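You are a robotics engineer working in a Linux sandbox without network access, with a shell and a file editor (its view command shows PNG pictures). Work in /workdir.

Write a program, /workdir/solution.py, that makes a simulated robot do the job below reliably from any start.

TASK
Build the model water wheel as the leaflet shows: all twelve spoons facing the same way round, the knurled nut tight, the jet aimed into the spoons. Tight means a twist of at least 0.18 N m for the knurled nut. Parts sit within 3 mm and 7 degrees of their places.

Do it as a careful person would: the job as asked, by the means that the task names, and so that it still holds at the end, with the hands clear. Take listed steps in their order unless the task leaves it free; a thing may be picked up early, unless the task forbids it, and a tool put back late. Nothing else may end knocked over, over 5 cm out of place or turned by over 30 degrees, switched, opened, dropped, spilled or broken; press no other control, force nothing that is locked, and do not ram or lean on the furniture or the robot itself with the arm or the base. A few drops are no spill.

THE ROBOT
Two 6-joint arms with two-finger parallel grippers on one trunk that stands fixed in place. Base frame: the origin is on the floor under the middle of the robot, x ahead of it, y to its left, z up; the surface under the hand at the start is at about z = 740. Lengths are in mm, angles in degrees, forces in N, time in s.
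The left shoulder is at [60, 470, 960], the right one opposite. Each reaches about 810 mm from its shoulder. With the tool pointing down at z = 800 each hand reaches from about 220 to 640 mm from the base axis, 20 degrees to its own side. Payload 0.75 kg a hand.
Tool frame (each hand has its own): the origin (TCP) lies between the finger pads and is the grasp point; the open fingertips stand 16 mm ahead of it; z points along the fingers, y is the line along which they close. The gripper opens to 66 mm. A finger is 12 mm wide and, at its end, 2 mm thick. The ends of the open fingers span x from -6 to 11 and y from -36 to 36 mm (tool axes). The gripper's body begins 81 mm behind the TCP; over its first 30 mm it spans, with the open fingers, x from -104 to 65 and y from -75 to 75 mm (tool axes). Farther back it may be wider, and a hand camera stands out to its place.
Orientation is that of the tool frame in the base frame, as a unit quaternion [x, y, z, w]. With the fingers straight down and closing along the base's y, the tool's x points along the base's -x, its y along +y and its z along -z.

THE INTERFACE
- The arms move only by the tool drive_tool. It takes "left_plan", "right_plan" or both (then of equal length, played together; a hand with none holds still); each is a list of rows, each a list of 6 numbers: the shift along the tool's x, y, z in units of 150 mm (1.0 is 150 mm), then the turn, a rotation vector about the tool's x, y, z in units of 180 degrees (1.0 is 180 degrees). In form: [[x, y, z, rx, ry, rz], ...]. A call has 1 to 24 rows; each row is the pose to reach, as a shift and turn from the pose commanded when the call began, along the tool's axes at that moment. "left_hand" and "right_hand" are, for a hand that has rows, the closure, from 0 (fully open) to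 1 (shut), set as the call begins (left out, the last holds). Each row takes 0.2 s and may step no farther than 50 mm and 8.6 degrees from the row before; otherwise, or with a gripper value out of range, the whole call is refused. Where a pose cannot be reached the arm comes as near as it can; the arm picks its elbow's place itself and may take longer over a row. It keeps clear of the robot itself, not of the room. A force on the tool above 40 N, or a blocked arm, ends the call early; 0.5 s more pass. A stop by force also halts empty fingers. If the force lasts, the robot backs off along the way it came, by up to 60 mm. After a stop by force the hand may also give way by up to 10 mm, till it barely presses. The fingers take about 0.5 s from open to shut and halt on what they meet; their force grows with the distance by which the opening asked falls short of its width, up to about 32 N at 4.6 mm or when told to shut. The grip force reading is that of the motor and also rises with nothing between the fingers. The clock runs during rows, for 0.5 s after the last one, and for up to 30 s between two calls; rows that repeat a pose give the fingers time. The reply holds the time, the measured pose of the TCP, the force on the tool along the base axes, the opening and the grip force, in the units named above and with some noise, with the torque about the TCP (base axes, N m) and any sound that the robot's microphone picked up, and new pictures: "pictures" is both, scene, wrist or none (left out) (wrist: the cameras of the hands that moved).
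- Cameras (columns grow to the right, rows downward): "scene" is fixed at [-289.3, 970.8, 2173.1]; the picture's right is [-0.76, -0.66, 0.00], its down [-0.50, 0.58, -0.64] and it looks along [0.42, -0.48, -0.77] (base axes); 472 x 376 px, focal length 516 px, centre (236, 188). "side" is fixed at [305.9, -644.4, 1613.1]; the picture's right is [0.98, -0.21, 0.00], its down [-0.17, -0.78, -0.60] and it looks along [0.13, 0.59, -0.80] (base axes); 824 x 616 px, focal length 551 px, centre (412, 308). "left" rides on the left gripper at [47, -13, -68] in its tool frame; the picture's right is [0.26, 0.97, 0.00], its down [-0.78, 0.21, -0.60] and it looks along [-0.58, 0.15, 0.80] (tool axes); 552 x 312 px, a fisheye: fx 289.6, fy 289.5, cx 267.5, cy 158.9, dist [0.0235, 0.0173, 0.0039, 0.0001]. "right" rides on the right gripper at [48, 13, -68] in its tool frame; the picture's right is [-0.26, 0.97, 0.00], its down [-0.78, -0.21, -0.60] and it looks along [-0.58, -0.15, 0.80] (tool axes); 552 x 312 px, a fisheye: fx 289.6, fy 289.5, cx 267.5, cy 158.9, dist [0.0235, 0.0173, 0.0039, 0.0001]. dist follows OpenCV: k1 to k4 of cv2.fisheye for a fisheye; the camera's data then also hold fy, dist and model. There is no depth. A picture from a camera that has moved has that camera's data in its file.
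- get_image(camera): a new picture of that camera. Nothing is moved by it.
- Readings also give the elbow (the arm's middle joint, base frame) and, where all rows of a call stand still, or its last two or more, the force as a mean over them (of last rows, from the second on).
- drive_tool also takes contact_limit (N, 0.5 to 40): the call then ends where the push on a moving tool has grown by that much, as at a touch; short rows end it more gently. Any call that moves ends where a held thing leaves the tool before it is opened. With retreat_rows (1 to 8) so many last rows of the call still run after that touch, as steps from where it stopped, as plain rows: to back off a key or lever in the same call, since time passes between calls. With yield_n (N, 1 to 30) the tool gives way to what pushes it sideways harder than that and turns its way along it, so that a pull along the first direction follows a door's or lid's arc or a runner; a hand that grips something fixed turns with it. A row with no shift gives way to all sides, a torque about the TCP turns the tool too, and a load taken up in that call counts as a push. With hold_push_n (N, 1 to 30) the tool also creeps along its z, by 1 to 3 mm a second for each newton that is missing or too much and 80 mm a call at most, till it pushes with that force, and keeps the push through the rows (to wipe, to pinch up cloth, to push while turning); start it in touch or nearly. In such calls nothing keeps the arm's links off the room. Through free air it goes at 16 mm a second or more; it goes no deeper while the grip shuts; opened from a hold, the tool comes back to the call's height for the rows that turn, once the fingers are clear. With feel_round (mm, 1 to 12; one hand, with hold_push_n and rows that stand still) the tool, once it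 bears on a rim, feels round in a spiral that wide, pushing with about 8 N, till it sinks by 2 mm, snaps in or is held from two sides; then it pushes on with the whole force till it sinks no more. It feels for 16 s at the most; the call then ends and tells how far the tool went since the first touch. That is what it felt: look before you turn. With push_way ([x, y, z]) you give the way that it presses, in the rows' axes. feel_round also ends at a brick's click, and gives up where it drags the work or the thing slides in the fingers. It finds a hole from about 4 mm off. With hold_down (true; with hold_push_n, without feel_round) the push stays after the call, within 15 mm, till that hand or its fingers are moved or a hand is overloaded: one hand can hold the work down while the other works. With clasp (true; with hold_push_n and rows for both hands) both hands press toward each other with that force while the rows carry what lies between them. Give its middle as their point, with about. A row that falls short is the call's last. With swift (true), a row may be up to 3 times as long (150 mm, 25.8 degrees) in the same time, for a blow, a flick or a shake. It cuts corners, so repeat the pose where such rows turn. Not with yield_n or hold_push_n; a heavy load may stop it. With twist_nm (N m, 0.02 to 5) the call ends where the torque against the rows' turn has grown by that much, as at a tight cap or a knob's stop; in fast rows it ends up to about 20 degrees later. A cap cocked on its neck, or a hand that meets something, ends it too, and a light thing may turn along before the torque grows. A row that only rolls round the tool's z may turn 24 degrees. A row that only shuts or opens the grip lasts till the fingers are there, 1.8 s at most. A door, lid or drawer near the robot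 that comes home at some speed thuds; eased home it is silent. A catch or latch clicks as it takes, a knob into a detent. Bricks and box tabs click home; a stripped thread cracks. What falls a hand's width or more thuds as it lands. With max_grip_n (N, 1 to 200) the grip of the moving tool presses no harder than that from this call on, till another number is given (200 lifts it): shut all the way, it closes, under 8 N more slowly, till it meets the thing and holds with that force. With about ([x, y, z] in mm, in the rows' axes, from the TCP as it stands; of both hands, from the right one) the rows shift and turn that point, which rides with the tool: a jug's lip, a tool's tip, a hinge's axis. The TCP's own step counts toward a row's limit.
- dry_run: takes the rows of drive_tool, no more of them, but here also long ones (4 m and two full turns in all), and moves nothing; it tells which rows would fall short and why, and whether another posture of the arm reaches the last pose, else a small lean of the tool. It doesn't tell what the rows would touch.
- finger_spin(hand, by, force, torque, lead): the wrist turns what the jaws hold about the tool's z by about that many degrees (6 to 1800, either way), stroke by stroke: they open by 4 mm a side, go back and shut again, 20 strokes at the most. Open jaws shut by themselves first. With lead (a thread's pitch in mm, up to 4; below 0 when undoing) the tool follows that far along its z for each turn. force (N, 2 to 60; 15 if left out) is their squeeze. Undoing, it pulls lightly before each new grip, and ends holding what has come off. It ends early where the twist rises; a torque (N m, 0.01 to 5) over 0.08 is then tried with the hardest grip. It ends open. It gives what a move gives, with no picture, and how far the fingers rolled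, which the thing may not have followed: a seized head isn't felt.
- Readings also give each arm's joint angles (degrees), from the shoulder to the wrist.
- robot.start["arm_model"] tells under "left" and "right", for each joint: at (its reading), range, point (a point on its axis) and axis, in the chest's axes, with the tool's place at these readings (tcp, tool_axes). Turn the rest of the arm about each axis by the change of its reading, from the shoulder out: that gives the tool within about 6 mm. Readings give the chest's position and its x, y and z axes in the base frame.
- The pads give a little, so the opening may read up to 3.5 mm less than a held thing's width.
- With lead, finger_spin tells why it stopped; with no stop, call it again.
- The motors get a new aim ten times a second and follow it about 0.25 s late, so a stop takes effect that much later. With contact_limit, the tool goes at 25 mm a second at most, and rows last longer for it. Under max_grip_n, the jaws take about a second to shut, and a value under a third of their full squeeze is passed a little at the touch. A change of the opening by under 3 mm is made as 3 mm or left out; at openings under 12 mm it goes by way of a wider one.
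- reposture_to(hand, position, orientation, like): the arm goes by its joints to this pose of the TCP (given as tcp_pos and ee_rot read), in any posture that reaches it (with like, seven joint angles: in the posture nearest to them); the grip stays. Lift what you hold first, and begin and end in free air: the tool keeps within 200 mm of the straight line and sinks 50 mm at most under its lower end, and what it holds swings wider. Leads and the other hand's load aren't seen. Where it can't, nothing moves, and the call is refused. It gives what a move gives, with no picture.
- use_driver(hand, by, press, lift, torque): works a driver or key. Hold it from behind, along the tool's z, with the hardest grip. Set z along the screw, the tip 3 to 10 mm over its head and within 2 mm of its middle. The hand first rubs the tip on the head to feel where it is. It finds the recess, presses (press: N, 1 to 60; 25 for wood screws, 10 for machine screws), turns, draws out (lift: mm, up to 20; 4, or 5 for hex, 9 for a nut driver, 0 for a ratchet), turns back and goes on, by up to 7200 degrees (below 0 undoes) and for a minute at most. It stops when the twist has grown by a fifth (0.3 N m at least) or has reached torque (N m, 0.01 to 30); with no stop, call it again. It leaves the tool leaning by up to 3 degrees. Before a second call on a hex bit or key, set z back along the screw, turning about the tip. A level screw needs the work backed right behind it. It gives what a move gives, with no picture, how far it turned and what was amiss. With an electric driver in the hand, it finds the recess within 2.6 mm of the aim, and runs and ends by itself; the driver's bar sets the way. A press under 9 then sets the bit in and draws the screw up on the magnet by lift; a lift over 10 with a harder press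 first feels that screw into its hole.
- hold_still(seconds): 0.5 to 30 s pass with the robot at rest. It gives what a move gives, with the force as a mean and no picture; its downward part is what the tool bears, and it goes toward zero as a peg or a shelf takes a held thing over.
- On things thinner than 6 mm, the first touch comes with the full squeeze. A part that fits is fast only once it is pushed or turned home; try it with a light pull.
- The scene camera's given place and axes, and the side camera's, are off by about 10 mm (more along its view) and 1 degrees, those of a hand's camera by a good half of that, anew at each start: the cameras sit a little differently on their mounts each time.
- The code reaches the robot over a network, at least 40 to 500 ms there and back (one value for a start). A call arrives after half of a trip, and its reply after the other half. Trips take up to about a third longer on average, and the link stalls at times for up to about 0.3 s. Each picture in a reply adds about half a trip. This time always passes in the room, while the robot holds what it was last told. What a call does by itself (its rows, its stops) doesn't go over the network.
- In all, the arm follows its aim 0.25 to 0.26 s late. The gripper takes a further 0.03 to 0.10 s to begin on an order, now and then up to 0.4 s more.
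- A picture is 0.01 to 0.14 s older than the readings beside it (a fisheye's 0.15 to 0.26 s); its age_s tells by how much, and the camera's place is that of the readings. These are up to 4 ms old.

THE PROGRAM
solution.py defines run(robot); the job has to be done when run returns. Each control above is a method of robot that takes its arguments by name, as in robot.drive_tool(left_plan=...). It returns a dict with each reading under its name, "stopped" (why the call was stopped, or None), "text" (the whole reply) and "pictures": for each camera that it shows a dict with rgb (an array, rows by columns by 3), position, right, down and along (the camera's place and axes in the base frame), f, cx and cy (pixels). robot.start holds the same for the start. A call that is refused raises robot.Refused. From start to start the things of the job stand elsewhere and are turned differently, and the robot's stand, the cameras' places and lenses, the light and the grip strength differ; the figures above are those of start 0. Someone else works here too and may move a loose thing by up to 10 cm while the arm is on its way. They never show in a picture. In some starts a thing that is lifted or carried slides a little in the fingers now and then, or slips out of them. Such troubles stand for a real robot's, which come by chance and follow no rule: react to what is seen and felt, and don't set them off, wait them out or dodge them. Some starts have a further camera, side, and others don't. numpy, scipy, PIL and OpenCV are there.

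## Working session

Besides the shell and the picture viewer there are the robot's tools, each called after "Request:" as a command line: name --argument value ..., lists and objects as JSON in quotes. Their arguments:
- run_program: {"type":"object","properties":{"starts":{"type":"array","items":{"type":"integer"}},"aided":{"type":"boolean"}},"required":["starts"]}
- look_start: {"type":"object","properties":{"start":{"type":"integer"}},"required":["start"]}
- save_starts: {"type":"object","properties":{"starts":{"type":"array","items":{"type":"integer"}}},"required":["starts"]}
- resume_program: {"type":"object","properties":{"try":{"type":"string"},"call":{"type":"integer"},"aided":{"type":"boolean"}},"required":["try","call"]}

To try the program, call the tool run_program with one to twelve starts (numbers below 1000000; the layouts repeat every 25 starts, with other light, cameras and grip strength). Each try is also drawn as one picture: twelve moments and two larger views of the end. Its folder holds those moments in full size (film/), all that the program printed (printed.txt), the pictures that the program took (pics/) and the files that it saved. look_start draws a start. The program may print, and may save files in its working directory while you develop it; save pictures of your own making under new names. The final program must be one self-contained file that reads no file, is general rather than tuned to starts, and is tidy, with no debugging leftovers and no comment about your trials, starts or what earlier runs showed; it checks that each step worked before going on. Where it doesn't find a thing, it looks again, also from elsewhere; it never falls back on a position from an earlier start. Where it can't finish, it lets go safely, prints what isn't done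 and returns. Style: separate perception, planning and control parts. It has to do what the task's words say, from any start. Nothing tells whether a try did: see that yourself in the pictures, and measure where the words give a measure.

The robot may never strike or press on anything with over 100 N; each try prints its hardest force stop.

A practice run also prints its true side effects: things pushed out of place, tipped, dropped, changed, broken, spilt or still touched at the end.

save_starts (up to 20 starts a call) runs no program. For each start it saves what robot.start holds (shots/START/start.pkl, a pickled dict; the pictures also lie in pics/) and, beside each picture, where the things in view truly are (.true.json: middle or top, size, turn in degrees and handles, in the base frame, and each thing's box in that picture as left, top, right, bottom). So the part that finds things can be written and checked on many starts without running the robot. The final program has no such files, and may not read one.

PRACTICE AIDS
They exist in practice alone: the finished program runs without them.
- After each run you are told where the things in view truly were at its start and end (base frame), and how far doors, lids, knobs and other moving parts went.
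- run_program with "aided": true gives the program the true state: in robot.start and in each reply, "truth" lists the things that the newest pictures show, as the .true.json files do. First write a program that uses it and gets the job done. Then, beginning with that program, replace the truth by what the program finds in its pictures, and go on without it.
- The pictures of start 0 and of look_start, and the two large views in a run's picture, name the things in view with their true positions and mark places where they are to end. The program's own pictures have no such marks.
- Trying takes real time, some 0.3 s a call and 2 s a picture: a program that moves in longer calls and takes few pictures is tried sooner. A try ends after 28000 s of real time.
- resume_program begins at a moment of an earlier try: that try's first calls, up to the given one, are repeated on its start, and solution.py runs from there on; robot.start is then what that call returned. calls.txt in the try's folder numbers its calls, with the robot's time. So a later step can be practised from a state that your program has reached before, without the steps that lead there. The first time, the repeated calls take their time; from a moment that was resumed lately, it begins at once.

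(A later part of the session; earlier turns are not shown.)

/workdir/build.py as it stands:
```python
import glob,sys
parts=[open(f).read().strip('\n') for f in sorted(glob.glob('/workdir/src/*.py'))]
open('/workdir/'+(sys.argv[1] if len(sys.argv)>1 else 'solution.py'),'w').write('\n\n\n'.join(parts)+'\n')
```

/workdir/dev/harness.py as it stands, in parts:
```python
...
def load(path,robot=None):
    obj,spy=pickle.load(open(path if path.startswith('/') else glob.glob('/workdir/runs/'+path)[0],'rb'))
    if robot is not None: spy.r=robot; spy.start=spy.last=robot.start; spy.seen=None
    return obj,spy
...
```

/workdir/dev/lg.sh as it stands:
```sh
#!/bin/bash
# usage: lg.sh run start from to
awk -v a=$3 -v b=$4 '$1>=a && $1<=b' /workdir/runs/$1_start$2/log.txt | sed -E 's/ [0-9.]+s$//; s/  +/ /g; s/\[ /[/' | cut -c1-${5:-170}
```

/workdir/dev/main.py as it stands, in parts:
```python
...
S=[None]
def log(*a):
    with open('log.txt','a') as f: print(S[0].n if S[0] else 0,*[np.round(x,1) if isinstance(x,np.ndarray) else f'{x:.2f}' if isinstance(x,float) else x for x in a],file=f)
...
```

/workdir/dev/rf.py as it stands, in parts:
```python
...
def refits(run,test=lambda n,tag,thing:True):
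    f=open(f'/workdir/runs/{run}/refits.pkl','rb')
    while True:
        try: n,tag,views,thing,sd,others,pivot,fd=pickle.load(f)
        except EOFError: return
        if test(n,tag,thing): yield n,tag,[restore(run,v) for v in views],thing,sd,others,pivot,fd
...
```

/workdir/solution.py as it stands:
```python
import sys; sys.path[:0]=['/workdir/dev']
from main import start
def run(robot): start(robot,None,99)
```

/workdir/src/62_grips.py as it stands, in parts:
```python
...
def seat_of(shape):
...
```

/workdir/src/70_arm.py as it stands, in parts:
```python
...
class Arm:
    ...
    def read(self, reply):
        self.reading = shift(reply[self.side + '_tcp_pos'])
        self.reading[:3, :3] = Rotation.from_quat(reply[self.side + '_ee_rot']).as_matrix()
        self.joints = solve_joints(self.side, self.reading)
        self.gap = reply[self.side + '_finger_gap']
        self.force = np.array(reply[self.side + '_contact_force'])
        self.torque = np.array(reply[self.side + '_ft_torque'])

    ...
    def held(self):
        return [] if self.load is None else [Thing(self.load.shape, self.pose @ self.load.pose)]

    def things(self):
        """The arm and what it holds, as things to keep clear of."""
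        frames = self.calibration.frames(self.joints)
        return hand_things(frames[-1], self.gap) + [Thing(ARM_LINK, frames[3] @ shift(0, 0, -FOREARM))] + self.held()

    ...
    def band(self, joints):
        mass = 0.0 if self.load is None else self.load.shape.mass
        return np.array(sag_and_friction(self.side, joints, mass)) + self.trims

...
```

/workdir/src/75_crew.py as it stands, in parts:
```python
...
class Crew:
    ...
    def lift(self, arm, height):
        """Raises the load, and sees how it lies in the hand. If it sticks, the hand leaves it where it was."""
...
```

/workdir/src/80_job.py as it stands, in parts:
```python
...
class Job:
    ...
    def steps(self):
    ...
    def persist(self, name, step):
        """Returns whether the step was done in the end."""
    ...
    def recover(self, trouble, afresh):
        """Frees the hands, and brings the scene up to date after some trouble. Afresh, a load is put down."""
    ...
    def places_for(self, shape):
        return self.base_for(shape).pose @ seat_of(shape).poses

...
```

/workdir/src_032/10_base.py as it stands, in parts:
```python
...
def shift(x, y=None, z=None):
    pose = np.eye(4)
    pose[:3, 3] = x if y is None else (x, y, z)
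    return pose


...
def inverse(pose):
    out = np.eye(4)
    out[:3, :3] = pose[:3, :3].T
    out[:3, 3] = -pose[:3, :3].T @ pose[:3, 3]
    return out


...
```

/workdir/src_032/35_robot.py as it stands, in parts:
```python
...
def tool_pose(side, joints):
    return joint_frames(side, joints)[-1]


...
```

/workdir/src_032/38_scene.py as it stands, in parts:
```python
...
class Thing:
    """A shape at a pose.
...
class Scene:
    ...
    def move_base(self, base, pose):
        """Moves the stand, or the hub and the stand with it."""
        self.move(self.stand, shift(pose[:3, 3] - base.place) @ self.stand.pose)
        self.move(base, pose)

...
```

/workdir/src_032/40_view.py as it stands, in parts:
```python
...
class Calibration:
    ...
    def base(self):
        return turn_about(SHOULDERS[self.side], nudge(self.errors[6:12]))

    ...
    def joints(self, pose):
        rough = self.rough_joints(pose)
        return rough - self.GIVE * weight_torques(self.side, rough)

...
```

```bash
cd /workdir; cat > dev/jam.py <<'EOF'
from main import *
import main
def go(robot):
    job,spy,index=pickle.load(open('/workdir/runs/032_start75/ck_8.pkl','rb')); spy.r=robot; spy.start=spy.last=robot.start; spy.seen=None; spy.n=264; S[0]=spy; job.twists=[]
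    f=open('/workdir/runs/032_start75/refits.pkl','rb'); R=[]
    while True:
        r=pickle.load(f)
        if r[0]>254: break
        if r[0]>208: R.append(r)
    loose=[r for r in R if r[1]=='loose'][-1]; held=[r for r in R if r[1]=='held'][-1]; base=[r for r in R if r[1]=='base'][-1]
    sc=job.scene; sc.things.remove(min(sc.loose(SPOON),key=lambda t:np.linalg.norm(t.centre-loose[7].centre)))
    hub=sc.all(HUB)[0]; sc.move_base(hub,base[7].pose); arm=job.arms['right']
    for a in job.arms.values(): a.read(robot.start); a.sure=False
    arm.mate.command=arm.mate.reading
    arm.load=Thing(SPOON,inverse(held[2][0].tool)@held[7].pose); arm.grip=held[4]; arm.closure=1.0; arm.sure=True
    goal=min(job.places_for(SPOON),key=lambda p:np.linalg.norm(p[:3,3]-arm.held()[0].place))
    j=arm.calibration.joints(shift(0,0,-2)@goal@inverse(arm.load.pose)); arm.command=tool_pose('right',j-arm.band(j)[0])
    log('miss',(arm.held()[0].pose-goal)[:3,3])
    try: job.crew.lift(arm,(shift(0,0,seat_of(SPOON).entry+HOVER)@goal@inverse(arm.load.pose)-arm.pose)[2,3])
    except Trouble as t: log('T',t); job.recover(t,afresh=False)
    for name,step in job.steps()[8:10]: log('STEP',name); job.persist(name,step)
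EOF
printf "import sys; sys.path[:0]=['/workdir/dev']\nfrom jam import go\ndef run(robot): go(robot)\n" > solution.py
```

```text
(no output)
```

Request:
resume_program --try "032_start75" --call 264

```text
start 75: the program ran to its end; ended at 943 s after 60 calls; force stops 0; side effects: none; picture: runs/033_start75/film.png
truly, at the start (base frame, mm): wheel stand middle [515.0, 10.0, 793.0], turned -90.0 degrees; brass spoon middle [385.0, 480.0, 746.0], turned 57.0 degrees; brass spoon middle [360.0, 387.0, 753.0], turned -176.0 degrees; brass spoon middle [640.0, 447.0, 753.0], turned -52.0 degrees; brass spoon middle [473.0, 161.0, 745.0], turned -5.0 degrees; brass spoon middle [314.0, 449.0, 746.0], turned 99.0 degrees; brass spoon middle [471.0, 332.0, 756.0], turned -85.0 degrees; brass spoon middle [581.0, 443.0, 753.0], turned -76.0 degrees; brass spoon middle [552.0, 370.0, 764.0], turned 0.0 degrees; brass spoon middle [552.0, 330.0, 764.0], turned 0.0 degrees; brass spoon middle [499.0, 422.0, 755.0], turned -91.0 degrees; brass spoon middle [551.0, 250.0, 764.0], turned 0.0 degrees; brass spoon middle [324.0, 285.0, 746.0], turned 127.0 degrees; thrust washer middle [407.0, -337.0, 754.0], turned -170.0 degrees; wooden hub middle [565.0, -225.0, 784.0], turned -90.0 degrees; cover plate middle [412.0, -207.0, 758.0], turned -90.0 degrees
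truly, at the end (base frame, mm): wheel stand middle [515.0, 10.0, 793.0], turned -90.0 degrees; brass spoon middle [442.0, 9.0, 795.0], turned -179.0 degrees; brass spoon middle [360.0, 387.0, 753.0], turned -176.0 degrees; brass spoon middle [640.0, 447.0, 753.0], turned -52.0 degrees; brass spoon middle [473.0, 161.0, 745.0], turned -5.0 degrees; brass spoon middle [314.0, 449.0, 746.0], turned 99.0 degrees; brass spoon middle [471.0, 332.0, 756.0], turned -85.0 degrees; brass spoon middle [453.0, -27.0, 796.0], turned -149.0 degrees; brass spoon middle [514.0, 83.0, 796.0], turned 91.0 degrees; brass spoon middle [451.0, 45.0, 795.0], turned 151.0 degrees; brass spoon middle [516.0, -63.0, 797.0], turned -89.0 degrees; brass spoon middle [477.0, 73.0, 795.0], turned 121.0 degrees; brass spoon middle [324.0, 285.0, 746.0], turned 127.0 degrees; thrust washer middle [515.0, 10.0, 778.0], turned -32.0 degrees; wooden hub middle [515.0, 10.0, 817.0], turned -89.0 degrees; cover plate middle [412.0, -207.0, 758.0], turned -90.0 degrees
```

```bash
cd /workdir; dev/lg.sh 033 75 0 999 220
```

```text
264 miss [2.3 0.3 5.4]
268 lift 22.33 [-4.5 -0.3 -16.9] [ -0.4 0. -20.7] [-3.6 -4.2 7.8]
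268 T the spoon is stuck
268 TROUBLE the spoon is stuck
268 STEP fit spoon 5
268 way from_table 2.6 R:F-x31l-30cr
268 chose spoon [514.7 -60.8 803.2]
271 loose spoon r 2 m 0.99 [0. 0.7 -6.6 -2.5 4.3 0.5] 
271 way from_table 3.1 R:F-x31l-30cr
273 loose spoon r 3 m 0.98 [-0.1 -0.3 -0.4 -1.2 -0.2 0. ] 
277 reach [-1.1 -0.7 0.7 0.2 -0.3 0.4]
278 shut r gap 5.00 of 6.10
279 held spoon r 1 m 0.82 [0.1 -1.3 -0.3 -0.5 0.6 -0. ] gap 5.0
279 lift 30.00 [0.4 -0.5 -0.1]
279 way from_hand 0.9 R:F-x29l-29cr
280 held spoon r 1 m 0.81 [0.1 -1.4 -0.1 -0. 0.6 -0.1] gap 5.0
280 base hub r 1 m 1.04 [0.4 0.1 0.9 0.3 0. 2.6] 
281 held spoon r 1 m 0.83 [0.1 -1.4 0.1 -0.5 0.4 -0.1] gap 5.0
281 base hub r 2 m 1.05 [0.3 -0.1 0.2 -0. -0.1 -0.1] 
285 lower -0.4,0.1,16.2 0.8,-1.0,9.1 0.1,0.4,4.1 0.1,0.6,0.7
287 seated spoon r 1 m 0.95 [0.4 0.1 0.5 -2.6 2.5 0.8] lead 31
287 STEP fit spoon 6
287 way from_table 7.6 L:E+x14l0cb > R:F-x31l-30cr
287 chose spoon [381.4 480.9 746.4]
293 loose spoon l 2 m 1.07 [0.5 0.5 -0.9 -3. -1. 1.5] 
293 way from_table 7.8 L:E+x14l0cb > R:F-x31l-30cr
295 loose spoon l 3 m 1.09 [-0.3 -0.1 -0.5 -1.6 0.1 0.3] 
299 reach [-0. 0.6 0.2 -0.1 -0.1 0.1]
300 shut l gap 14.00 of 13.80
301 held spoon l 1 m 0.94 [-0.2 -0.3 -2.1 -0.7 0.1 2.1] gap 14.0
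301 lift 30.00 [-0.2 0.2 0. ]
301 way from_hand 6.6 L:E+x14l2cb > R:F-x31l-30cr
304 held spoon l 1 m 0.95 [-0.4 1.4 1.8 0.3 -0.1 -3.5] gap 14.0
306 offered spoon r 1 m 0.99 [2. -1.9 -0.1 1.7 0.2 1.7] lead 18
308 pass_over spoon r 2 m 1.00 [0.3 -0.7 0.8 0.6 -0.2 0.1] 
310 reach [-0.5 0.2 -0.1 -0. -0.2 -0. ]
311 shut r gap 5.00 of 6.10
316 held spoon r 1 m 1.01 [-0.4 -0. 0. -0.9 0.9 0.3] gap 5.0
316 way from_hand 0.9 R:F-x30l-29cr
317 held spoon r 1 m 1.00 [-0.5 -0. 0.2 -0.1 0.2 0. ] gap 5.0
317 base hub r 1 m 0.98 [-0.2 0.9 -0.8 0.1 0.1 0.9] 
318 held spoon r 1 m 1.01 [-0.5 -0.1 0.1 -0.1 0.7 0. ] gap 5.0
318 base hub r 2 m 0.94 [-0.1 -0.4 -0.5 0. -0. -0.2] 
322 lower 0.3,-0.1,15.7 0.4,0.8,8.7 0.4,0.5,2.3 0.1,0.8,0.2
324 seated spoon r 1 m 1.07 [-0.2 -0.3 0. -3.2 0.8 0.4] lead 29
```

```bash
cd /workdir; sed -n 1,40p src/10_base.py; cat src/30_kit.py; cat src/58_check.py
```

```text
"""Builds the model water wheel with two arms.

Lengths are in mm and angles in degrees. A pose is a 4 x 4 matrix. The file has these parts: geometry, the models
of the kit and of the robot, perception, planning, control, and the steps of the job.
"""
import contextlib
import copy
import itertools
from collections import namedtuple
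from functools import cache, cached_property, partial

import cv2
import numpy as np
from scipy import fft, ndimage, optimize
from scipy.spatial.transform import Rotation

cv2.setNumThreads(1)

# ----------------------------------------------------------------------------------------------------------------
# Geometry
# ----------------------------------------------------------------------------------------------------------------

UP = np.array([0.0, 0.0, 1.0])


def shift(x, y=None, z=None):
    pose = np.eye(4)
    pose[:3, 3] = x if y is None else (x, y, z)
    return pose


def about_axis(axis, angle):
    c, s = np.cos(np.radians(angle)), np.sin(np.radians(angle))
    i, j = (axis + 1) % 3, (axis + 2) % 3
    pose = np.eye(4)
    pose[i, i], pose[i, j], pose[j, i], pose[j, j] = c, -s, s, c
    return pose


def rx(angle):
# ----------------------------------------------------------------------------------------------------------------
# The kit
# ----------------------------------------------------------------------------------------------------------------

TABLE = 740.0
MAT = 10.0
SLOTS = 12
BOSS_TOP, AXLE_TOP, SOCKET_TOP = 33.6, 106.0, 39.0
SOCKET, HOLDER = (-93.3, 104.4), (22.3, -88.1)
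CRADLES = list(itertools.product((-103.4, 26.6), range(-100, 101, 40)))
FLANGE_TOP, SLOT_FLOOR, DRUM_TOP, THREAD_TOP, HUB_TOP = 5.8, 8.3, 21.85, 52.0, 69.0
COVER_TOP, WASHER_HEIGHT, NUT_HEIGHT, PULLEY_HEIGHT, PEG_LENGTH = 16.0, 8.0, 12.0, 18.0, 18.2
THREAD_START, PITCH = 46.3, 2.0
ROOT_RADIUS, STEM_HEIGHT, STEM_WIDTH = 35.25, 13.8, 6.1
LEAFLET_WIDTH, LEAFLET_FACE = 420.0, shift(0, 0, 4) @ ry(29.5)


def rack_shape():
    solids = [block(299, 259, 0, MAT, spacing=5)]
    for x, y in CRADLES:
        solids.append(block(43.2, 18.2, MAT, MAT + 5.7, x, y, 3))
        solids += [block(9.8, 4.4, MAT + 5.7, MAT + 12.5, x - 3.5, y + side, 3) for side in (-5.87, 5.87)]
    return Shape('rack', solids, 1.5)


def tray_shape():
    holder = prism([rectangle(40.2, 40.2, *HOLDER), rectangle(18.6, 18.6, *HOLDER)], MAT, MAT + 20)
    pegs = [tube(0, radius, MAT, MAT + height).placed(shift(x, y, 0))
            for x, y, radius, height in ((-45, -29.9, 10.4, 8.2), (-115.3, -37.8, 4.9, 6.5), (105.3, -92, 7, 8.1))]
    return Shape('tray', [block(299.7, 260, 0, MAT, spacing=5), holder, *pegs], 2.0)


def stand_shape():
    board = 19.3
    return Shape('stand', [
        block(240, 260, 0, board, spacing=5), lathe([(0, board), (30, board), (22, BOSS_TOP), (0, BOSS_TOP)]),
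        lathe([(0, BOSS_TOP), (5.9, BOSS_TOP), (5.9, 100.6), (3.2, AXLE_TOP), (0, AXLE_TOP)]),
        prism([rectangle(39.4, 39.4, *SOCKET), rectangle(18.8, 18.8, *SOCKET)], board, SOCKET_TOP)], 2.0)


def hub_shape():
    drum, neck, pocket, inner, outer, bore = 52.05, 3.36, 6.28, 34.9, 42.55, 6.0
    slot = [(outer, -neck), (outer, -pocket), (inner, -pocket), (inner, pocket), (outer, pocket), (outer, neck)]
    first = np.arcsin(neck / drum)
    rim = [(drum * np.cos(a), drum * np.sin(a)) for a in np.linspace(first, 2 * np.pi / SLOTS - first, 5)]
    outline = np.concatenate([np.array(slot + rim) @ rz(360 / SLOTS * k)[:2, :2].T for k in range(SLOTS)])
    return Shape('hub', [tube(bore, 76.3, 0, FLANGE_TOP, 3.5), tube(bore, drum, FLANGE_TOP, SLOT_FLOOR, 3.5),
                         prism([outline], SLOT_FLOOR, DRUM_TOP),
                         tube(bore, 11.8, DRUM_TOP, 37.4), tube(bore, 11.8, 37.4, THREAD_TOP),
                         prism([rectangle(16.5, 16.5), circle(bore, 18)], THREAD_TOP, HUB_TOP)], mass=0.17)


def spoon_shape():
    """Along x from the root; it stands in the wheel with z up, and its bowl opens towards -y."""
    width, length, depth, wall = 13.65, 15.8, 10.3, 1.8
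    angles = np.radians(np.linspace(0, 90, 8))
    profile = np.r_[np.c_[np.sin(angles) * width, -np.cos(angles) * depth],
                    np.c_[np.sin(angles) * (width - wall), -np.cos(angles) * (depth - wall)][::-1]]
    bowl = lathe(profile, 2).placed(shift(59.5, -3.5, 0) @ np.diag([length / width, 1, 1, 1]) @ rx(90))
    half = STEM_HEIGHT / 2
    return Shape('spoon', [block(7, 12, -half, half, 3.5, spacing=1.5),
                           block(36.4, STEM_WIDTH, -half, half, 25.2, spacing=2), bowl], 0.75, 0.045)


def pulley_shape():
    half, hole = PULLEY_HEIGHT / 2, rectangle(17.3, 17.3)
    return Shape('pulley', [prism([circle(27, 60), hole], -half, 3.5 - half),
                            prism([circle(22, 48), hole], 3.5 - half, half - 3.5),
                            prism([circle(27, 60), hole], half - 3.5, half)])


def nozzle_shape():
    """A block on a square peg; the jet leaves along x."""
    return Shape('nozzle', [block(24.1, 25, 0, 28.8, spacing=2), block(18.1, 18.1, -PEG_LENGTH, 0, spacing=2),
                            lathe([(0, 0), (10, 0), (3.8, 22.3), (0, 22.3)], 2).placed(shift(12, 0, 15.6) @ ry(90)),
                            tube(0, 5.7, 0, 13.1, 2).placed(shift(-12, 0, 15.6) @ ry(-90))])


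RACK, TRAY, STAND, HUB = rack_shape(), tray_shape(), stand_shape(), hub_shape()
SPOON, PULLEY, NOZZLE = spoon_shape(), pulley_shape(), nozzle_shape()
BOWL, SQUARE = Shape('bowl', SPOON.solids[-1:], SPOON.cell), Shape('square', HUB.solids[-1:])
PADDLE = Shape('paddle', [block(24, STEM_WIDTH, -STEM_HEIGHT / 2, STEM_HEIGHT / 2, 31.4, spacing=2), *BOWL.solids])
WASHER = Shape('washer', [tube(6.2, 20, -WASHER_HEIGHT / 2, WASHER_HEIGHT / 2, 2)])
NUT = Shape('nut', [tube(12, 22.4, -NUT_HEIGHT / 2, NUT_HEIGHT / 2, 2)])
COVER = Shape('cover', [lathe([(12, 0), (52.1, 0), (52.1, 3.8), (23.8, 3.8), (23.8, COVER_TOP), (12, COVER_TOP)])])
WHEEL = Shape('wheel', [lathe([(0, 0), (100, 2), (110.6, 15), (108, 22), (102, 27.3), (95, 28.8), (28, 26), (27, 70),
                               (0, 70)], 8)], 1.5)
LEAFLET = Shape('leaflet', [block(2, LEAFLET_WIDTH, 0, 297, 1, spacing=8).placed(LEAFLET_FACE)], 5.0)

# Where the kit keeps parts, by their shape and that of the mat.
HOMES = {(SPOON, RACK): [shift(x - 18.1, y, MAT + 14.4) for x, y in CRADLES],
         (NOZZLE, TRAY): [shift(*HOLDER, MAT + 20) @ rz(yaw) for yaw in range(0, 360, 90)]}
# ----------------------------------------------------------------------------------------------------------------
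# Perception: checking on known things
# ----------------------------------------------------------------------------------------------------------------

POOR_MERIT = 0.55
LOOSE_SD = np.array([3, 3, 2, 5, 5, 5])
BASE_SD = np.array([3, 3, 1, 0.3, 0.3, 3])
SEATED_SD = np.array([2, 2, 2, 3, 3, 3])
HELD_SD = np.array([2, 0.3, 2, 3, 3, 1.5])
OFFERED_SD = np.array([3, 3, 3, 4, 4, 4])
AXLE_SD = np.array([1, 1, 0.3, 0.1, 0.1, 1])
NARROW, WIDE = (2.4, 1.5, 1.2), (7, 4.5, 2.4, 1.5, 1.2)

# The turn by which a part faces the wrong way, and the piece of it that tells. A lead within DOUBT tells nothing.
TELLTALES = {SPOON: (rx(180), BOWL), NOZZLE: (rz(180), NOZZLE)}
DOUBT = 6.0


def fitted(views, start, sd, spreads, others, pivot=None, handicap=0.0):
    found = align(views, start, sd, spreads, others, pivot)
    found.merit = merit(views, found, others, 1.5) - handicap
    return found


def refit(views, thing, sd, others, pivot=None):
    """A known thing where the views have it."""
    return best_of([fitted(views, thing, sd, NARROW, others, pivot),
                    fitted(views, thing, sd, WIDE, others, pivot, 0.01)])


def refit_loose(views, part, scene):
    """A loose part near where it was."""
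    others = scene.without(part)
    found = refit(views, part, LOOSE_SD, others)
    found.merit -= unrest(found, others)
    return found if found.merit > GOOD_MERIT + 0.15 else best_of([found, settle(views, part, others)])


def refit_held(view, shape, grip, others):
    """A part in the hand that took a view, by a grip from which it may have slid.

    A spoon may have rolled over, and the hub may have sunk till the fingers caught its square end.
    """
    pinch, pose = view.tool @ shift(PINCH - 2 * UP), view.tool @ inverse(grip.pose)
    bare = copy.copy(view)
    bare.blinds = []
    fits = [refit([bare], Thing(shape, pose), HELD_SD, others, pinch)]
    if fits[0].merit < GOOD_MERIT:
        regripped = shape in (SPOON, HUB) and abs(view.gap + 1 - grip.width) > 3
        poses = [pose]
        if regripped and shape is SPOON:
            poses = [pose @ rx(roll) for roll in (0, 90, 270)]
        elif regripped:
            poses = [pose @ shift(0, 0, -sunk) @ rz(yaw) for sunk in (12, 22) for yaw in range(0, 30, 6)]
        slides = itertools.product((-6, 0, 6), (-4, 0, 4), range(-60, 61, 10) if shape is not HUB else (-8, 0, 8))
        starts = [Thing(shape, pinch @ shift(x, 0, z) @ ry(angle) @ inverse(pinch) @ start)
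                  for x, z, angle in slides for start in poses]
        starts.sort(key=lambda start: -merit([bare], start, others, 5))
        handicap = 0.04 if regripped else 0.14
        fits += [fitted([bare], start, HELD_SD, WIDE, others, pinch, handicap) for start in starts[:8]]
    return best_of(fits)


def refit_offered(views, tool, part):
    """A part that the other hand holds at a pose of its tool. It may have pivoted, and the arms may disagree."""
    pinch, sight = tool @ shift(PINCH - 2 * UP), unit(part.centre - views[-1].place)
    aside = unit(cross(sight, part.pose[:3, 0]))
    steps = list(itertools.product(np.arange(-6, 7, 1.5), (-4, 0, 4), range(-24, 25, 2)))
    moves = np.array([shift(a * aside + b * cross(aside, sight)) @ pinch @ ry(angle) @ inverse(pinch)
                      for a, b, angle in steps])
    fits = [fitted(views, part.at(moves[k] @ part.pose), OFFERED_SD, NARROW, (), handicap=0.002 * abs(steps[k][2]))
            for k in np.argsort(-edge_scores(views, part, moves))[:8]]
    return best_of([refit(views, part, OFFERED_SD, ()), *fits])


def evidence(views, thing, others):
    """How many more edges of a thing the views show than chance would."""
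    total = 0.0
    for view, trace in trace_all(views, thing, others, None):
        apart = np.unique((trace.pixels // 4).astype(int) @ [1000, 1], return_index=True)[1]
        total += (support(view, trace, 1.2)[apart] - 0.4).sum()
    return total


def either_way(views, part, fit, others):
    """Fits a part as it should face and the other way. Returns the fit to go by, and the lead of the first."""
    if part.shape not in TELLTALES:
        return fit(part), np.inf
    turn, telltale = TELLTALES[part.shape]
    fits = fit(part), fit(part.at(part.pose @ turn))
    own, other = (40 * found.merit + evidence(views, Thing(telltale, found.pose), others) for found in fits)
    return fits[int(own - other < -DOUBT)], own - other


def deviation(shape, pose, other):
    """How far apart two poses of a shape are, in mm and in degrees. A round part may turn about its axis."""
    distance = np.linalg.norm(apply(pose, shape.centre) - apply(other, shape.centre))
    if shape in (WASHER, HUB, COVER, NUT):
        return distance, angle_between(pose[:3, 2], other[:3, 2])
    return distance, np.linalg.norm(step_between(pose, other)[3:])


def refit_seated(views, shape, goal, scene):
    """The part that should sit at a pose, and the lead by which it does so the right way round."""
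    others = scene.without(*scene.at_place(shape, goal))
    found, lead = either_way(views, Thing(shape, goal), partial(refit, views, sd=SEATED_SD, others=others), others)
    too_low = max((apply(goal, shape.centre) - found.centre)[2], 0)
    distance, angle = deviation(shape, shift(too_low * UP) @ found.pose, goal)
    return found, lead if found.merit > POOR_MERIT and distance < 3.5 and angle < 7 else -np.inf


def refit_base(views, base, scene):
    """The pose of the stand or the hub near where it was, or None. The hub may have spun; whole slots are not told."""
    raised = scene.stand.place[2] - TABLE
    pose = shift(0, 0, np.clip(raised, -2.5, 2.5) - raised) @ levelled(base.pose)
    start, others = base.at(pose), scene.without(base)
    if base.shape is HUB and scene.seated(COVER):
        start, others = scene.laden(base).at(pose), scene.without(base, *scene.borne_by(base))
    found = refit(views, start, BASE_SD, others)
    if base.shape is HUB:
        spun = [fitted(views, found.at(found.pose @ rz(yaw)), BASE_SD, WIDE, others, None, 0.01) for yaw in (10, 20)]
        found = best_of([found, *spun])
    last = edge_support(views[-1:], found, others, 1.5)
    if edge_share(views, found, others, 1.5) < 0.4 or (len(last) > 40 and last.mean() < 0.33):
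        return None
    turn = heading((inverse(pose) @ found.pose)[:2, 0])
    return found.pose @ rz(wrap(turn, 360 / SLOTS) - turn)


def refit_mat(views, mat, scene):
    """The pose of a mat, which may have been pushed a little."""
    others, reach = scene.without(mat), range(-36, 37, 4)
    moves = level_moves(mat.centre, reach, reach, range(-10, 11, 2))
    starts = [mat.at(moves[k] @ mat.pose) for k in np.argsort(-edge_scores(views, mat, moves))[:4]]
    pushed = best_of([fitted(views, start, FLAT_SD, WIDE, others) for start in starts])
    in_place = fitted(views, mat, AXLE_SD, NARROW, others)
    return pushed.pose if pushed.merit > max(in_place.merit + 0.15, GOOD_MERIT) else mat.pose


def refit_square(views, hub, scene):
    """The pose of the hub's square end. The slots leave three ways open in which it may be turned."""
    poses = [hub.pose @ rz(360 / SLOTS * k) for k in range(3)]
    return best_of([refit(views, Thing(SQUARE, pose), AXLE_SD, scene.without(hub)) for pose in poses]).pose


def slot_signs(views, hub, slots):
    """For each slot of the hub, how clearly (from -1 to 1) the views show a spoon standing out of it."""
    paddles, signs = [Thing(PADDLE, slot) for slot in slots], []
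    for paddle in paddles:
        edges = edge_support(views, paddle, [hub, *paddles], 1.5)
        likeness = edges.mean() + 0.7 * tint_share(views, paddle, brass, [hub, *paddles])
        signs.append(np.clip((likeness - 0.46) / 0.15, -1, 1) * ramp(len(edges), 20, 80))
    return np.array(signs)


def filled_slots(signs, before):
    """Which slots are filled, by their signs and by what was known before the wheel may have spun."""
    def likelihood(count):
        return signs @ np.roll(before, count) - 0.7 * (count != 0) - 0.02 * abs(count)

    before = np.roll(before, max(range(-SLOTS // 2, SLOTS // 2), key=likelihood))
    return np.where(abs(signs) > 0.7, signs > 0, before)
```

```bash
cd /workdir; cat src/50_find.py src/55_calibrate.py
```

```text
# ----------------------------------------------------------------------------------------------------------------
# Perception: finding things
# ----------------------------------------------------------------------------------------------------------------

GOOD_MERIT, FAIR_MERIT = 0.8, 0.66
HOME_SD = np.array([1.5, 1, 1, 1.5, 1.5, 1.5])


def glare(colour):
    return 0.6 * ramp(colour.light, 0.35, 0.55)


def brass(colour):
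    return np.maximum(ramp(colour.yellow, 0.02, 0.16) * ramp(colour.red, 0.55, 0.35), glare(colour))


def copper(colour):
    return np.maximum(ramp(colour.red, 0.15, 0.4) * ramp(colour.yellow, -0.3, -0.15), 0.7 * glare(colour))


def red_paint(colour):
    return ramp(colour.red, 0.35, 0.7) * ramp(colour.yellow, 0.0, -0.15)


def dark_wood(colour):
    return ramp(colour.red, 0.0, 0.15) * ramp(colour.red, 0.7, 0.5) * ramp(colour.yellow, 0.05, -0.05)


def pale_wood(colour):
    light, red, yellow, burnt = colour
    hue = ramp(red, -0.02, -0.12) * ramp(red, -0.45, -0.35) * ramp(yellow, -0.3, -0.22) * ramp(yellow, 0.08, 0.0)
    return np.maximum(hue * ramp(light, -0.45, -0.15), 0.8 * burnt * ramp(yellow, -0.05, -0.15))


def turned(poses, step, span=360):
    return [rz(yaw) @ pose for pose in poses for yaw in range(0, span, step)]


def leaning(angle):
    return [rz(yaw) @ rx(angle) @ rz(-yaw) for yaw in range(0, 360, 45)]


# How a shape is told: its colour, the heights of its middle, the ways it may lie, and the turns that look alike.
Looks = namedtuple('Looks', 'tint heights rests twins')
RING_RESTS = [rx(0), *leaning(25), *turned([rx(90)], 20, 180)]
LOOKS = {
    HUB: Looks(dark_wood, (19, 31), turned([rx(0)], 5, 30), turned([rx(0)], 30, 90)),
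    COVER: Looks(red_paint, (6, 16), [rx(0), *leaning(15)], [rx(0), turn_about(8 * UP, rx(180))]),
    WASHER: Looks(copper, (8, 13, 18, 25), RING_RESTS, [rx(0)]),
    NOZZLE: Looks(copper, (18, 29, 40, 51), turned([rx(90), rx(-90), *[ry(a) for a in range(0, 360, 30)]], 20),
                  [turn_about(15 * UP, turn) for turn in (rx(90), rx(-90), *turned([rx(0), rx(180)], 90))]),
    PULLEY: Looks(pale_wood, (18, 23, 28, 35), RING_RESTS, turned([rx(0)], 22, 80)),
    SPOON: Looks(brass, (7, 13, 19, 25, 31), turned([rx(-90), rx(0), rx(180)], 10), [rx(a) for a in (0, 90, 180, 270)]),
    NUT: Looks(brass, (12, 17, 22, 29), RING_RESTS, [rx(0)])}


class Chart:
    """Views laid on a level plane and averaged: their colours, a tint, and their edges as doubled angles."""

    def __init__(self, views, z, bounds, cell, tint=None):
        (x0, y0), (x1, y1) = bounds
        self.points = np.moveaxis(np.mgrid[x0:x1:cell, y0:y1:cell, z:z + 1][..., 0], 0, -1).astype(np.float32)
        self.cell = cell
        sums = np.zeros(self.points.shape[:2] + (7,), np.float32)
        for view in views:
            reach = 1.5 * (view.place[2] - z)
            first, last = (np.maximum((view.place[:2] + r - bounds[0]) / cell, 0).astype(int) for r in (-reach, reach))
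            window = slice(first[0], last[0]), slice(first[1], last[1])
            points = self.points[window]
            if min(points.shape[:2]) < 5:
                continue
            pixels = view.pixels(points)
            weight = cv2.erode(sample(view.free, pixels, cv2.INTER_NEAREST), np.ones((5, 5)))
            if weight.any():
                weight = weight * np.square(np.square(unit(points - view.place)[..., 2]))
                rgb = sample(cv2.GaussianBlur(view.rgb, (0, 0), 0.45 * cell), pixels)
                colours = view.colours(rgb)
                gx, gy = (cv2.Sobel(colours, -1, 1 - a, a, scale=1 / 8) for a in (1, 0))
                edges = np.dstack([dot(gx, gx) - dot(gy, gy), 2 * dot(gx, gy)])
                edges /= np.hypot(edges[..., :1], edges[..., 1:]) + 0.05 ** 2
                layers = [colours, edges, view.tinted(rgb, tint) if tint else 0 * weight, np.ones_like(weight)]
                sums[window] += np.dstack(layers) * weight[..., None]
        self.seen = sums[..., 6] > 0.1
        self.colours = sums[..., :3] / (sums[..., 6:] + 1e-6)
        self.layers = cv2.split(sums[..., 3:6] / (sums[..., 6:] + 0.1))


def stencil(shape, pose, cell, half):
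    """What a shape looks like from above, to go with the layers of a chart."""
    ids, across = shape.edges(apply(inverse(pose), 2000 * UP))
    outline, (ax, ay, _) = apply(pose, shape.points[ids]), (across @ pose[:3, :3].T).T
    kernels = []
    for points, values in ((outline, ax * ax - ay * ay), (outline, 2 * ax * ay), (apply(pose, shape.skin), 0.6)):
        kernel = np.zeros((2 * half + 1,) * 2, np.float32)
        np.add.at(kernel, tuple(np.round(points[:, :2] / cell).astype(int).T + half), values)
        kernels.append(cv2.GaussianBlur(kernel, (3, 3), 0.6) / len(points))
    return kernels


def proposals(charts, shape, rests, count, apart):
    """The best places for a shape in any of these orientations; no two are both near and turned alike."""
    found, cell, (rows, cols) = [], charts[0].cell, charts[0].seen.shape
    half = int(shape.radius / cell) + 2
    size = [fft.next_fast_len(max(length, half + 1) + half, True) for length in (rows, cols)]
    spectra = fft.rfft2([chart.layers for chart in charts], size)
    for rest in rests:
        centred = rest @ shift(-shape.centre)
        product = spectra * fft.rfft2(stencil(shape, centred, cell, half), size).conj()
        scores = np.roll(fft.irfft2(product.sum(1), size), half, (1, 2))[:, :rows, :cols]
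        best = scores.max(0)
        peaks = np.argwhere(best == cv2.dilate(best, np.ones((int(2 * apart / cell) + 1,) * 2)))
        for x, y in peaks[np.argsort(-best[tuple(peaks.T)])[:count]]:
            found.append((best[x, y], Thing(shape, shift(charts[scores[:, x, y].argmax()].points[x, y]) @ centred)))
    kept = []
    for score, thing in sorted(found, key=lambda item: -item[0]):
        near = [other for _, other in kept if np.linalg.norm((thing.centre - other.centre)[:2]) < apart]
        if not any(alike(thing, other) for other in near):
            kept.append((score, thing))
            if len(kept) == count:
                break
    return kept


def alike(a, b):
    """Whether two things of one shape are turned much the same way."""
    axes = (0, 2) if a.shape is NOZZLE else (0,)
    return all(angle_between(a.pose[:3, axis], b.pose[:3, axis]) < 35 for axis in axes)


def best_views(views, point, count):
    """Those views that show a point best."""
    around = point + 20 * np.array([[1, 0, 0], [-1, 0, 0], [0, 1, 0], [0, -1, 0], [0, 0, 0]])
    merits = [view.shows(view.pixels(around)).mean() ** 2 * (view.place - point)[2]
              / np.square(view.place - point).sum() for view in views]
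    return [views[k] for k in np.argsort(merits)[::-1][:count] if merits[k] > 0]


def edge_support(views, thing, others, slack):
    traces = trace_all(views, thing, others, 300)
    return np.concatenate([[0.0]] + [support(view, trace, slack) for view, trace in traces])


def edge_share(views, thing, others=(), slack=1.0):
    """How much of a thing's edges the views bear out."""
    values = edge_support(views, thing, others, slack)
    return values.sum() / (len(values) + 10)


def tint_share(views, thing, tint, others):
    """How much of a thing has a colour in the views."""
    points, values = apply(thing.pose, thing.shape.outline), [[0.0]]
    for view in views:
        pixels = view.pixels(points + 0.1 * (thing.centre - points))
        seen = view.shows(pixels) & unhidden(view, thing, points, [*others, *thing.pieces()])
        values.append(view.tinted(sample(view.rgb, pixels)[None], tint)[0, seen])
    return np.concatenate(values).mean()


def merit(views, thing, others=(), slack=1.0):
    tint = tint_share(views, thing, LOOKS[thing.shape].tint, others) if thing.shape in LOOKS else 0.7
    return edge_share(views, thing, others, slack) + 0.4 * tint


def overlap(thing, others):
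    """How much of a thing lies in the space that other parts take."""
    parts = [other for other in others if other.shape in LOOKS]
    return (distances_to(parts, apply(thing.pose, thing.shape.inner)) < 1.0).mean()


def is_new(thing, others):
    """Whether a thing has its own space, and is not one of the others seen at a wrong depth."""
    near = [other for other in others if np.linalg.norm(other.centre - thing.centre) < 18]
    doubled = any(other.shape is thing.shape and alike(thing, other) for other in near)
    return overlap(thing, others) < 0.15 and not doubled


def unrest(thing, others):
    """What speaks against a loose thing's pose: it hangs in the air, is sunk in, or is a spoon on its bowl's rim."""
    points = apply(thing.pose, thing.shape.skin)
    gap = min(points[:, 2].min() - TABLE, distances_to(others, points).min())
    return 0.025 * np.clip(max(gap - 3, -gap - 1.5), 0, 8) + 0.04 * (thing.shape is SPOON and thing.pose[2, 1] > 0.8)


def find_landmark(views, shape, bounds):
    """The rack, the tray or the stand, flat on the table."""
    chart = Chart(views, TABLE + (19 if shape is STAND else MAT), np.array(bounds), 4.0)
    found = []
    for _, guess in proposals([chart], shape, turned([rx(0)], 3, 180), 3, 20):
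        near = best_views(views, guess.centre, 8)
        for yaw in (0, 90, 180, 270):
            pose = shift(*guess.centre[:2], TABLE) @ rz(heading(guess.pose[:2, 0]) + yaw)
            thing = align(near, Thing(shape, pose), FLAT_SD, (7, 5, 3), pivot=pose, most=250)
            found.append((edge_share(near, thing, slack=2.0), thing))
    return max(found, key=lambda item: item[0])[1]


def find_leaflet(views, rack, tray):
    """The leaflet, which leans behind the gap between the mats."""
    guess = Thing(LEAFLET, shift(195, 0, 0) @ shift((rack.place + tray.place) / 2))
    near = [view for y in (-200, 0, 200) for view in best_views(views, guess.place + [0, y, 20], 4)]
    moves = level_moves(guess.place, range(-36, 37, 6), range(-72, 73, 6), range(-12, 13, 2))
    pose = moves[edge_scores(near, guess, moves).argmax()] @ guess.pose
    return align(near, guess.at(pose), FLAT_SD, (5, 3, 2), pivot=pose)


def settle(views, guess, others):
    """The best fit near a guess, among the ways of lying that look alike from above."""
    near, sd = best_views(views, guess.centre, 6), np.array([8, 8, 8, 15, 15, 15])
    tries = [align(near[:4], guess.at(guess.pose @ twin), sd, (6, 4, 2.4), most=120)
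             for twin in LOOKS[guess.shape].twins]
    tries = sorted(tries, key=lambda thing: 0.5 * unrest(thing, others) - merit(near[:4], thing, slack=1.5))[:2]
    tries = [align(near, thing, sd, (2.4, 1.5, 1.2), others, most=200) for thing in tries]
    for thing in tries:
        thing.merit = merit(near, thing, others) - unrest(thing, others)
    return best_of(tries)


def best_of(things):
    return max(things, key=lambda thing: thing.merit)


def at_home(views, shape, scene, bounds):
    """Fits for things of a shape at the free places, within bounds, where the kit keeps them."""
    fits = []
    for guess in [Thing(shape, mat.pose @ pose) for mat in scene.things for pose in HOMES.get((shape, mat.shape), ())]:
        if (np.clip(guess.centre[:2], *bounds) == guess.centre[:2]).all() and overlap(guess, scene.things) < 0.3:
            near = best_views(views, guess.centre, 6)
            fits.append(align(near, guess, HOME_SD, (2.4, 1.5, 1.2), scene.things, most=200))
            fits[-1].merit = merit(near, fits[-1], scene.things)
    return fits


def windows(views, shape, scene, known, bounds, raised):
    """Parts of the table that have the colour of a shape and are not taken by a known thing; the likeliest first."""
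    looks = LOOKS[shape]
    charts = [Chart(views, TABLE + raised + looks.heights[end], bounds, 4.0, looks.tint) for end in (0, -1)]
    tint = np.maximum(*(chart.layers[2] for chart in charts))
    tint *= scene.on_table(charts[0].points) & (scene.off_leaflet(charts[0].points) > -15)
    for thing in known:
        if thing.shape in LOOKS and not (raised and thing.shape in (HUB, COVER)):
            cells = np.round((apply(thing.pose, thing.shape.outline)[:, 1::-1] - bounds[0, ::-1]) / 4).astype(np.int32)
            cv2.fillConvexPoly(tint, cv2.convexHull(cells), 0)
    size = int(min(shape.radius, 50) / 5) | 1
    tint = cv2.blur(tint, (size, size))
    labels, _ = ndimage.label(cv2.dilate(np.uint8(tint > 0.22), np.ones((size, size))))
    margin = np.array([[-0.8], [0.8]]) * shape.radius
    return [bounds[0] + 4 * np.array([[x.start, y.start], [x.stop, y.stop]]) + margin
            for x, y in sorted(ndimage.find_objects(labels), key=lambda box: -tint[box].max())]


def guesses_for(views, shape, scene, known, bounds, raised, count):
    """Places at which there may be a thing of a shape, beside the known things; the likeliest first."""
    looks, found = LOOKS[shape], []
    for window in windows(views, shape, scene, known, bounds, raised)[:count // 2]:
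        charts = [Chart(views, TABLE + raised + height, window, 2.0, looks.tint) for height in looks.heights]
        own = [item for item in proposals(charts, shape, looks.rests, count, 12) if scene.on_table(item[1].centre)]
        found += [(score - 0.01 * rank * (shape is not SPOON), guess) for rank, (score, guess) in enumerate(own)]
    return [guess for _, guess in sorted(found, key=lambda item: -item[0])]


def find(views, shape, scene, count=1, bounds=None, raised=0.0):
    """Up to so many things of a shape that the scene does not have yet. They may lie raised above the table.

    A doubtful fit is taken only if a thorough search brings no better one.
    """
    bounds = scene.bounds if bounds is None else np.clip(bounds, *scene.bounds)
    fits, found = at_home(views, shape, scene, bounds), []
    for spare, least, handicap in ((8, GOOD_MERIT, 0.0), (48, FAIR_MERIT, 0.04)):
        wanted = 0
        while count - len(found) not in (0, wanted):
            wanted, known = count - len(found), scene.things + found
            tries = 2 * wanted + spare
            for guess in guesses_for(views, shape, scene, known, bounds, raised, tries):
                if tries and overlap(guess, known + [fit for fit in fits if fit.merit > GOOD_MERIT + 0.03]) < 0.3:
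                    fits.append(settle(views, guess, known))
                    fits[-1].merit -= handicap
                    tries -= 1
            for fit in sorted(fits, key=lambda thing: -thing.merit):
                if fit.merit > least and len(found) < count and is_new(fit, scene.things + found):
                    found.append(fit)
    return found
# ----------------------------------------------------------------------------------------------------------------
# Perception: calibration
# ----------------------------------------------------------------------------------------------------------------

FLAT_SD = np.array([20, 20, 0.05, 0.01, 0.01, 5])
PALEST_WOOD = (0, 0.46, 0.44)


def unmasked(view):
    """A view in which the hand's own fingers count too."""
    bare = copy.copy(view)
    bare.free = cv2.erode(np.ones_like(view.free), np.ones((5, 5)), borderValue=0)
    return bare


def finger_ends(view):
    return [Thing(FINGER_END, view.tool @ pose) for pose in finger_poses(view.gap)]


def finger_blocks(view, spread, columns):
    """Matches for the ends of the hand's own fingers; they bear on the camera's place on its mount."""
    bare = unmasked(view)
    return [(match_edges(bare, trace_edges(bare, end), spread), columns, -adjoint(view.pose))
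            for end in finger_ends(view)]


def mean_view(views):
    """The mean of views of one camera: the fingers stay sharp and all else fades."""
    view = copy.copy(views[0])
    view.rgb, view.tensors = np.mean([view.rgb for view in views], 0), {}
    return view


def calibrate_eye(survey):
    """Finds the camera's place on its mount, as that from which the fingers look as they do."""
    fingers, errors = survey[-1], survey[-1].calibration.errors[12:]

    def fit(start):
        errors[:] = *start, 0, 0, 0
        fingers.locate()
        for spread in (6, 4, 3, 2, 1.5):
            errors[:] += best_step(finger_blocks(fingers, spread, np.arange(6)), Calibration.SD[12:], errors, spread)
            fingers.locate()
        return sum(edge_share([unmasked(fingers)], end) for end in finger_ends(fingers)), errors.copy()

    steps = np.mgrid[-20:21:1.5, -20:21:1.5, -28:29:4].reshape(3, -1).T
    moves = fingers.pose @ np.array([shift(-step) for step in steps]) @ inverse(fingers.pose)
    scores = sum(edge_scores([unmasked(fingers)], end, moves) for end in finger_ends(fingers))
    errors[:] = max(map(fit, errors[:3] + steps[np.argsort(-scores)[:12]]), key=lambda item: item[0])[1]


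def calibrate_wrist(survey):
    """Finds the errors of the wrist's joints roughly: with them, the views agree best on the table's colours."""
    views, calibration = survey[:-1], survey[-1].calibration
    grid = np.mgrid[240:660:8, -500:500:8, TABLE + 8:TABLE + 9].reshape(3, -1).T
    grid = grid[grid[:, 1] * INWARD[calibration.side] < 100]
    colours = [cv2.GaussianBlur(view.colours(view.rgb)[..., 1:], (0, 0), 2) for view in views]

    def disagreement(errors):
        calibration.errors[3:6] = errors
        values, weights = [], []
        for view, colour in zip(views, colours):
            view.pose = calibration.tool(view.joints) @ calibration.eye
            pixels = view.pixels(grid)
            values.append(sample(colour, pixels))
            weights.append(view.shows(pixels) * unit(grid - view.place)[:, 2] ** 4)
        values, weights = np.array(values), np.array(weights)[..., None]
        mean = (values * weights).sum(0) / (weights.sum(0) + 1e-9)
        return (np.minimum(abs(values - mean), 0.2) * weights).sum() / weights.sum()

    start = min(itertools.product((-4, 0, 4), (-4, 0, 4), [0]), key=disagreement)
    options = dict(initial_simplex=np.r_[[start], start + 2 * np.eye(3)], xatol=0.25)
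    calibration.errors[3:6] = optimize.minimize(disagreement, start, method='Nelder-Mead', options=options).x


def calibrate_colour(survey):
    """Finds the table's colour. If it comes out paler than wood is, the pictures are overexposed."""
    chart = Chart(survey[:-1], TABLE, np.array([[200, -600], [800, 600]]), 8.0)
    colours = chart.colours[chart.seen]
    wood = np.percentile(colours, 60, axis=0)
    for _ in range(5):
        wood = np.average(colours, 0, np.exp(-np.square((colours - wood) / [0.3, 0.1, 0.1]).sum(1)) + 1e-9)
    calibration = survey[-1].calibration
    calibration.wood[:] = np.maximum(calibration.wood + wood, PALEST_WOOD)


def calibrate(surveys, landmarks, spreads):
    """Adjusts the arms' calibrations, and the places of landmarks that lie flat on the table, to the views.

    Both are given by side. The last view of each survey is the one of its fingers.
    """
    calibrations = [views[0].calibration for views in surveys.values()]
    things = list(dict.fromkeys(itertools.chain(*landmarks.values())))
    columns = {item: 18 * k + np.arange(18) for k, item in enumerate(calibrations)}
    columns.update({item: 18 * len(calibrations) + 6 * k + np.arange(6) for k, item in enumerate(things)})
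    sd = np.r_[np.tile(Calibration.SD, len(calibrations)), np.tile(FLAT_SD, len(things))]
    for spread in spreads:
        blocks = []
        for side, (*views, fingers) in surveys.items():
            own = columns[fingers.calibration]
            blocks += 4 * finger_blocks(fingers, min(spread, 2), own[12:])
            for view in views:
                slopes = view.calibration.slopes(view.joints)
                blocks += [(match_edges(view, trace_edges(view, thing, landmarks[side], 400), spread),
                            np.r_[own, columns[thing]], np.c_[-slopes, adjoint(thing.pose)])
                           for thing in landmarks[side] if np.linalg.norm((thing.place - view.place)[:2]) < 480]
        gone = np.concatenate([item.errors for item in calibrations] + [np.zeros(6 * len(things))])
        step = best_step(blocks, sd, gone, spread)
        for item in calibrations:
            item.errors += step[columns[item]]
        for thing in things:
            moved = thing.pose @ nudge(step[columns[thing]])
            thing.pose = shift(*moved[:2, 3], TABLE) @ rz(heading(moved[:2, 0]))
        for view in itertools.chain(*surveys.values()):
            view.locate()


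def mismatch(surveys, mats):
    """The move that lays what the right arm has seen on what the left has seen, judged by each other's mats."""
    middle = (mats[LEFT].place + mats[RIGHT].place) / 2
    moves = level_moves(middle, range(-36, 37, 4), range(-36, 37, 4), (-3, -1.5, 0, 1.5, 3))
    scores = sum(edge_scores(best_views(surveys[side][:-1], (middle + mat.place) / 2, 5), mat, poses)
                 for side, mat, poses in ((LEFT, mats[RIGHT], moves), (RIGHT, mats[LEFT], np.linalg.inv(moves))))
    return moves[scores.argmax()]


def read_surveys(views):
    """Calibrates both arms by their surveys. Returns the rack, the tray, the stand and the leaflet."""
    surveys, mats, stands = {}, {}, {}
    for side, shape in ((LEFT, RACK), (RIGHT, TRAY)):
        own = [view for view in views if view.calibration.side == side]
        surveys[side] = own + [mean_view(own)]
        for step in (calibrate_eye, calibrate_wrist, calibrate_colour):
            step(surveys[side])
            for view in surveys[side]:
                view.locate()
        mats[side] = find_landmark(own, shape, np.array([[150, -330], [800, 330]]) - [0, 300 * INWARD[side]])
        stands[side] = find_landmark(own, STAND, [[150, -350], [800, 300]])
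        calibrate({side: surveys[side]}, {side: [mats[side], stands[side]]}, (6, 4, 3, 2))
    move = mismatch(surveys, mats)
    errors = surveys[RIGHT][0].calibration.errors
    errors[0] += heading(move[:2, 0])
    errors[6:9] += apply(move, SHOULDERS[RIGHT]) - SHOULDERS[RIGHT]
    for thing in (mats[RIGHT], stands[RIGHT]):
        thing.pose = move @ thing.pose
    for view in surveys[RIGHT]:
        view.locate()
    calibrate(surveys, {side: [*mats.values(), stands[side]] for side in surveys}, (5, 4, 3, 2, 1.5, 1.2))
    if min(edge_share(surveys[side][:-1], mats[side], slack=2.0) for side in surveys) < 0.55:
        raise Trouble('the rack and the tray cannot be made out')
    return *mats.values(), stands[views[-1].calibration.side], find_leaflet(views, *mats.values())
```

```bash
cd /workdir; python3 build.py; cp -r src src_034; python3 -c "
import time; t=time.time(); import solution; print('import ok', round(time.time()-t,1))"; wc solution.py; awk 'length>120' solution.py; grep -n "open(\|pickle\|truth" solution.py
```

```text
import ok 0.5
  2954  17045 145229 solution.py
```

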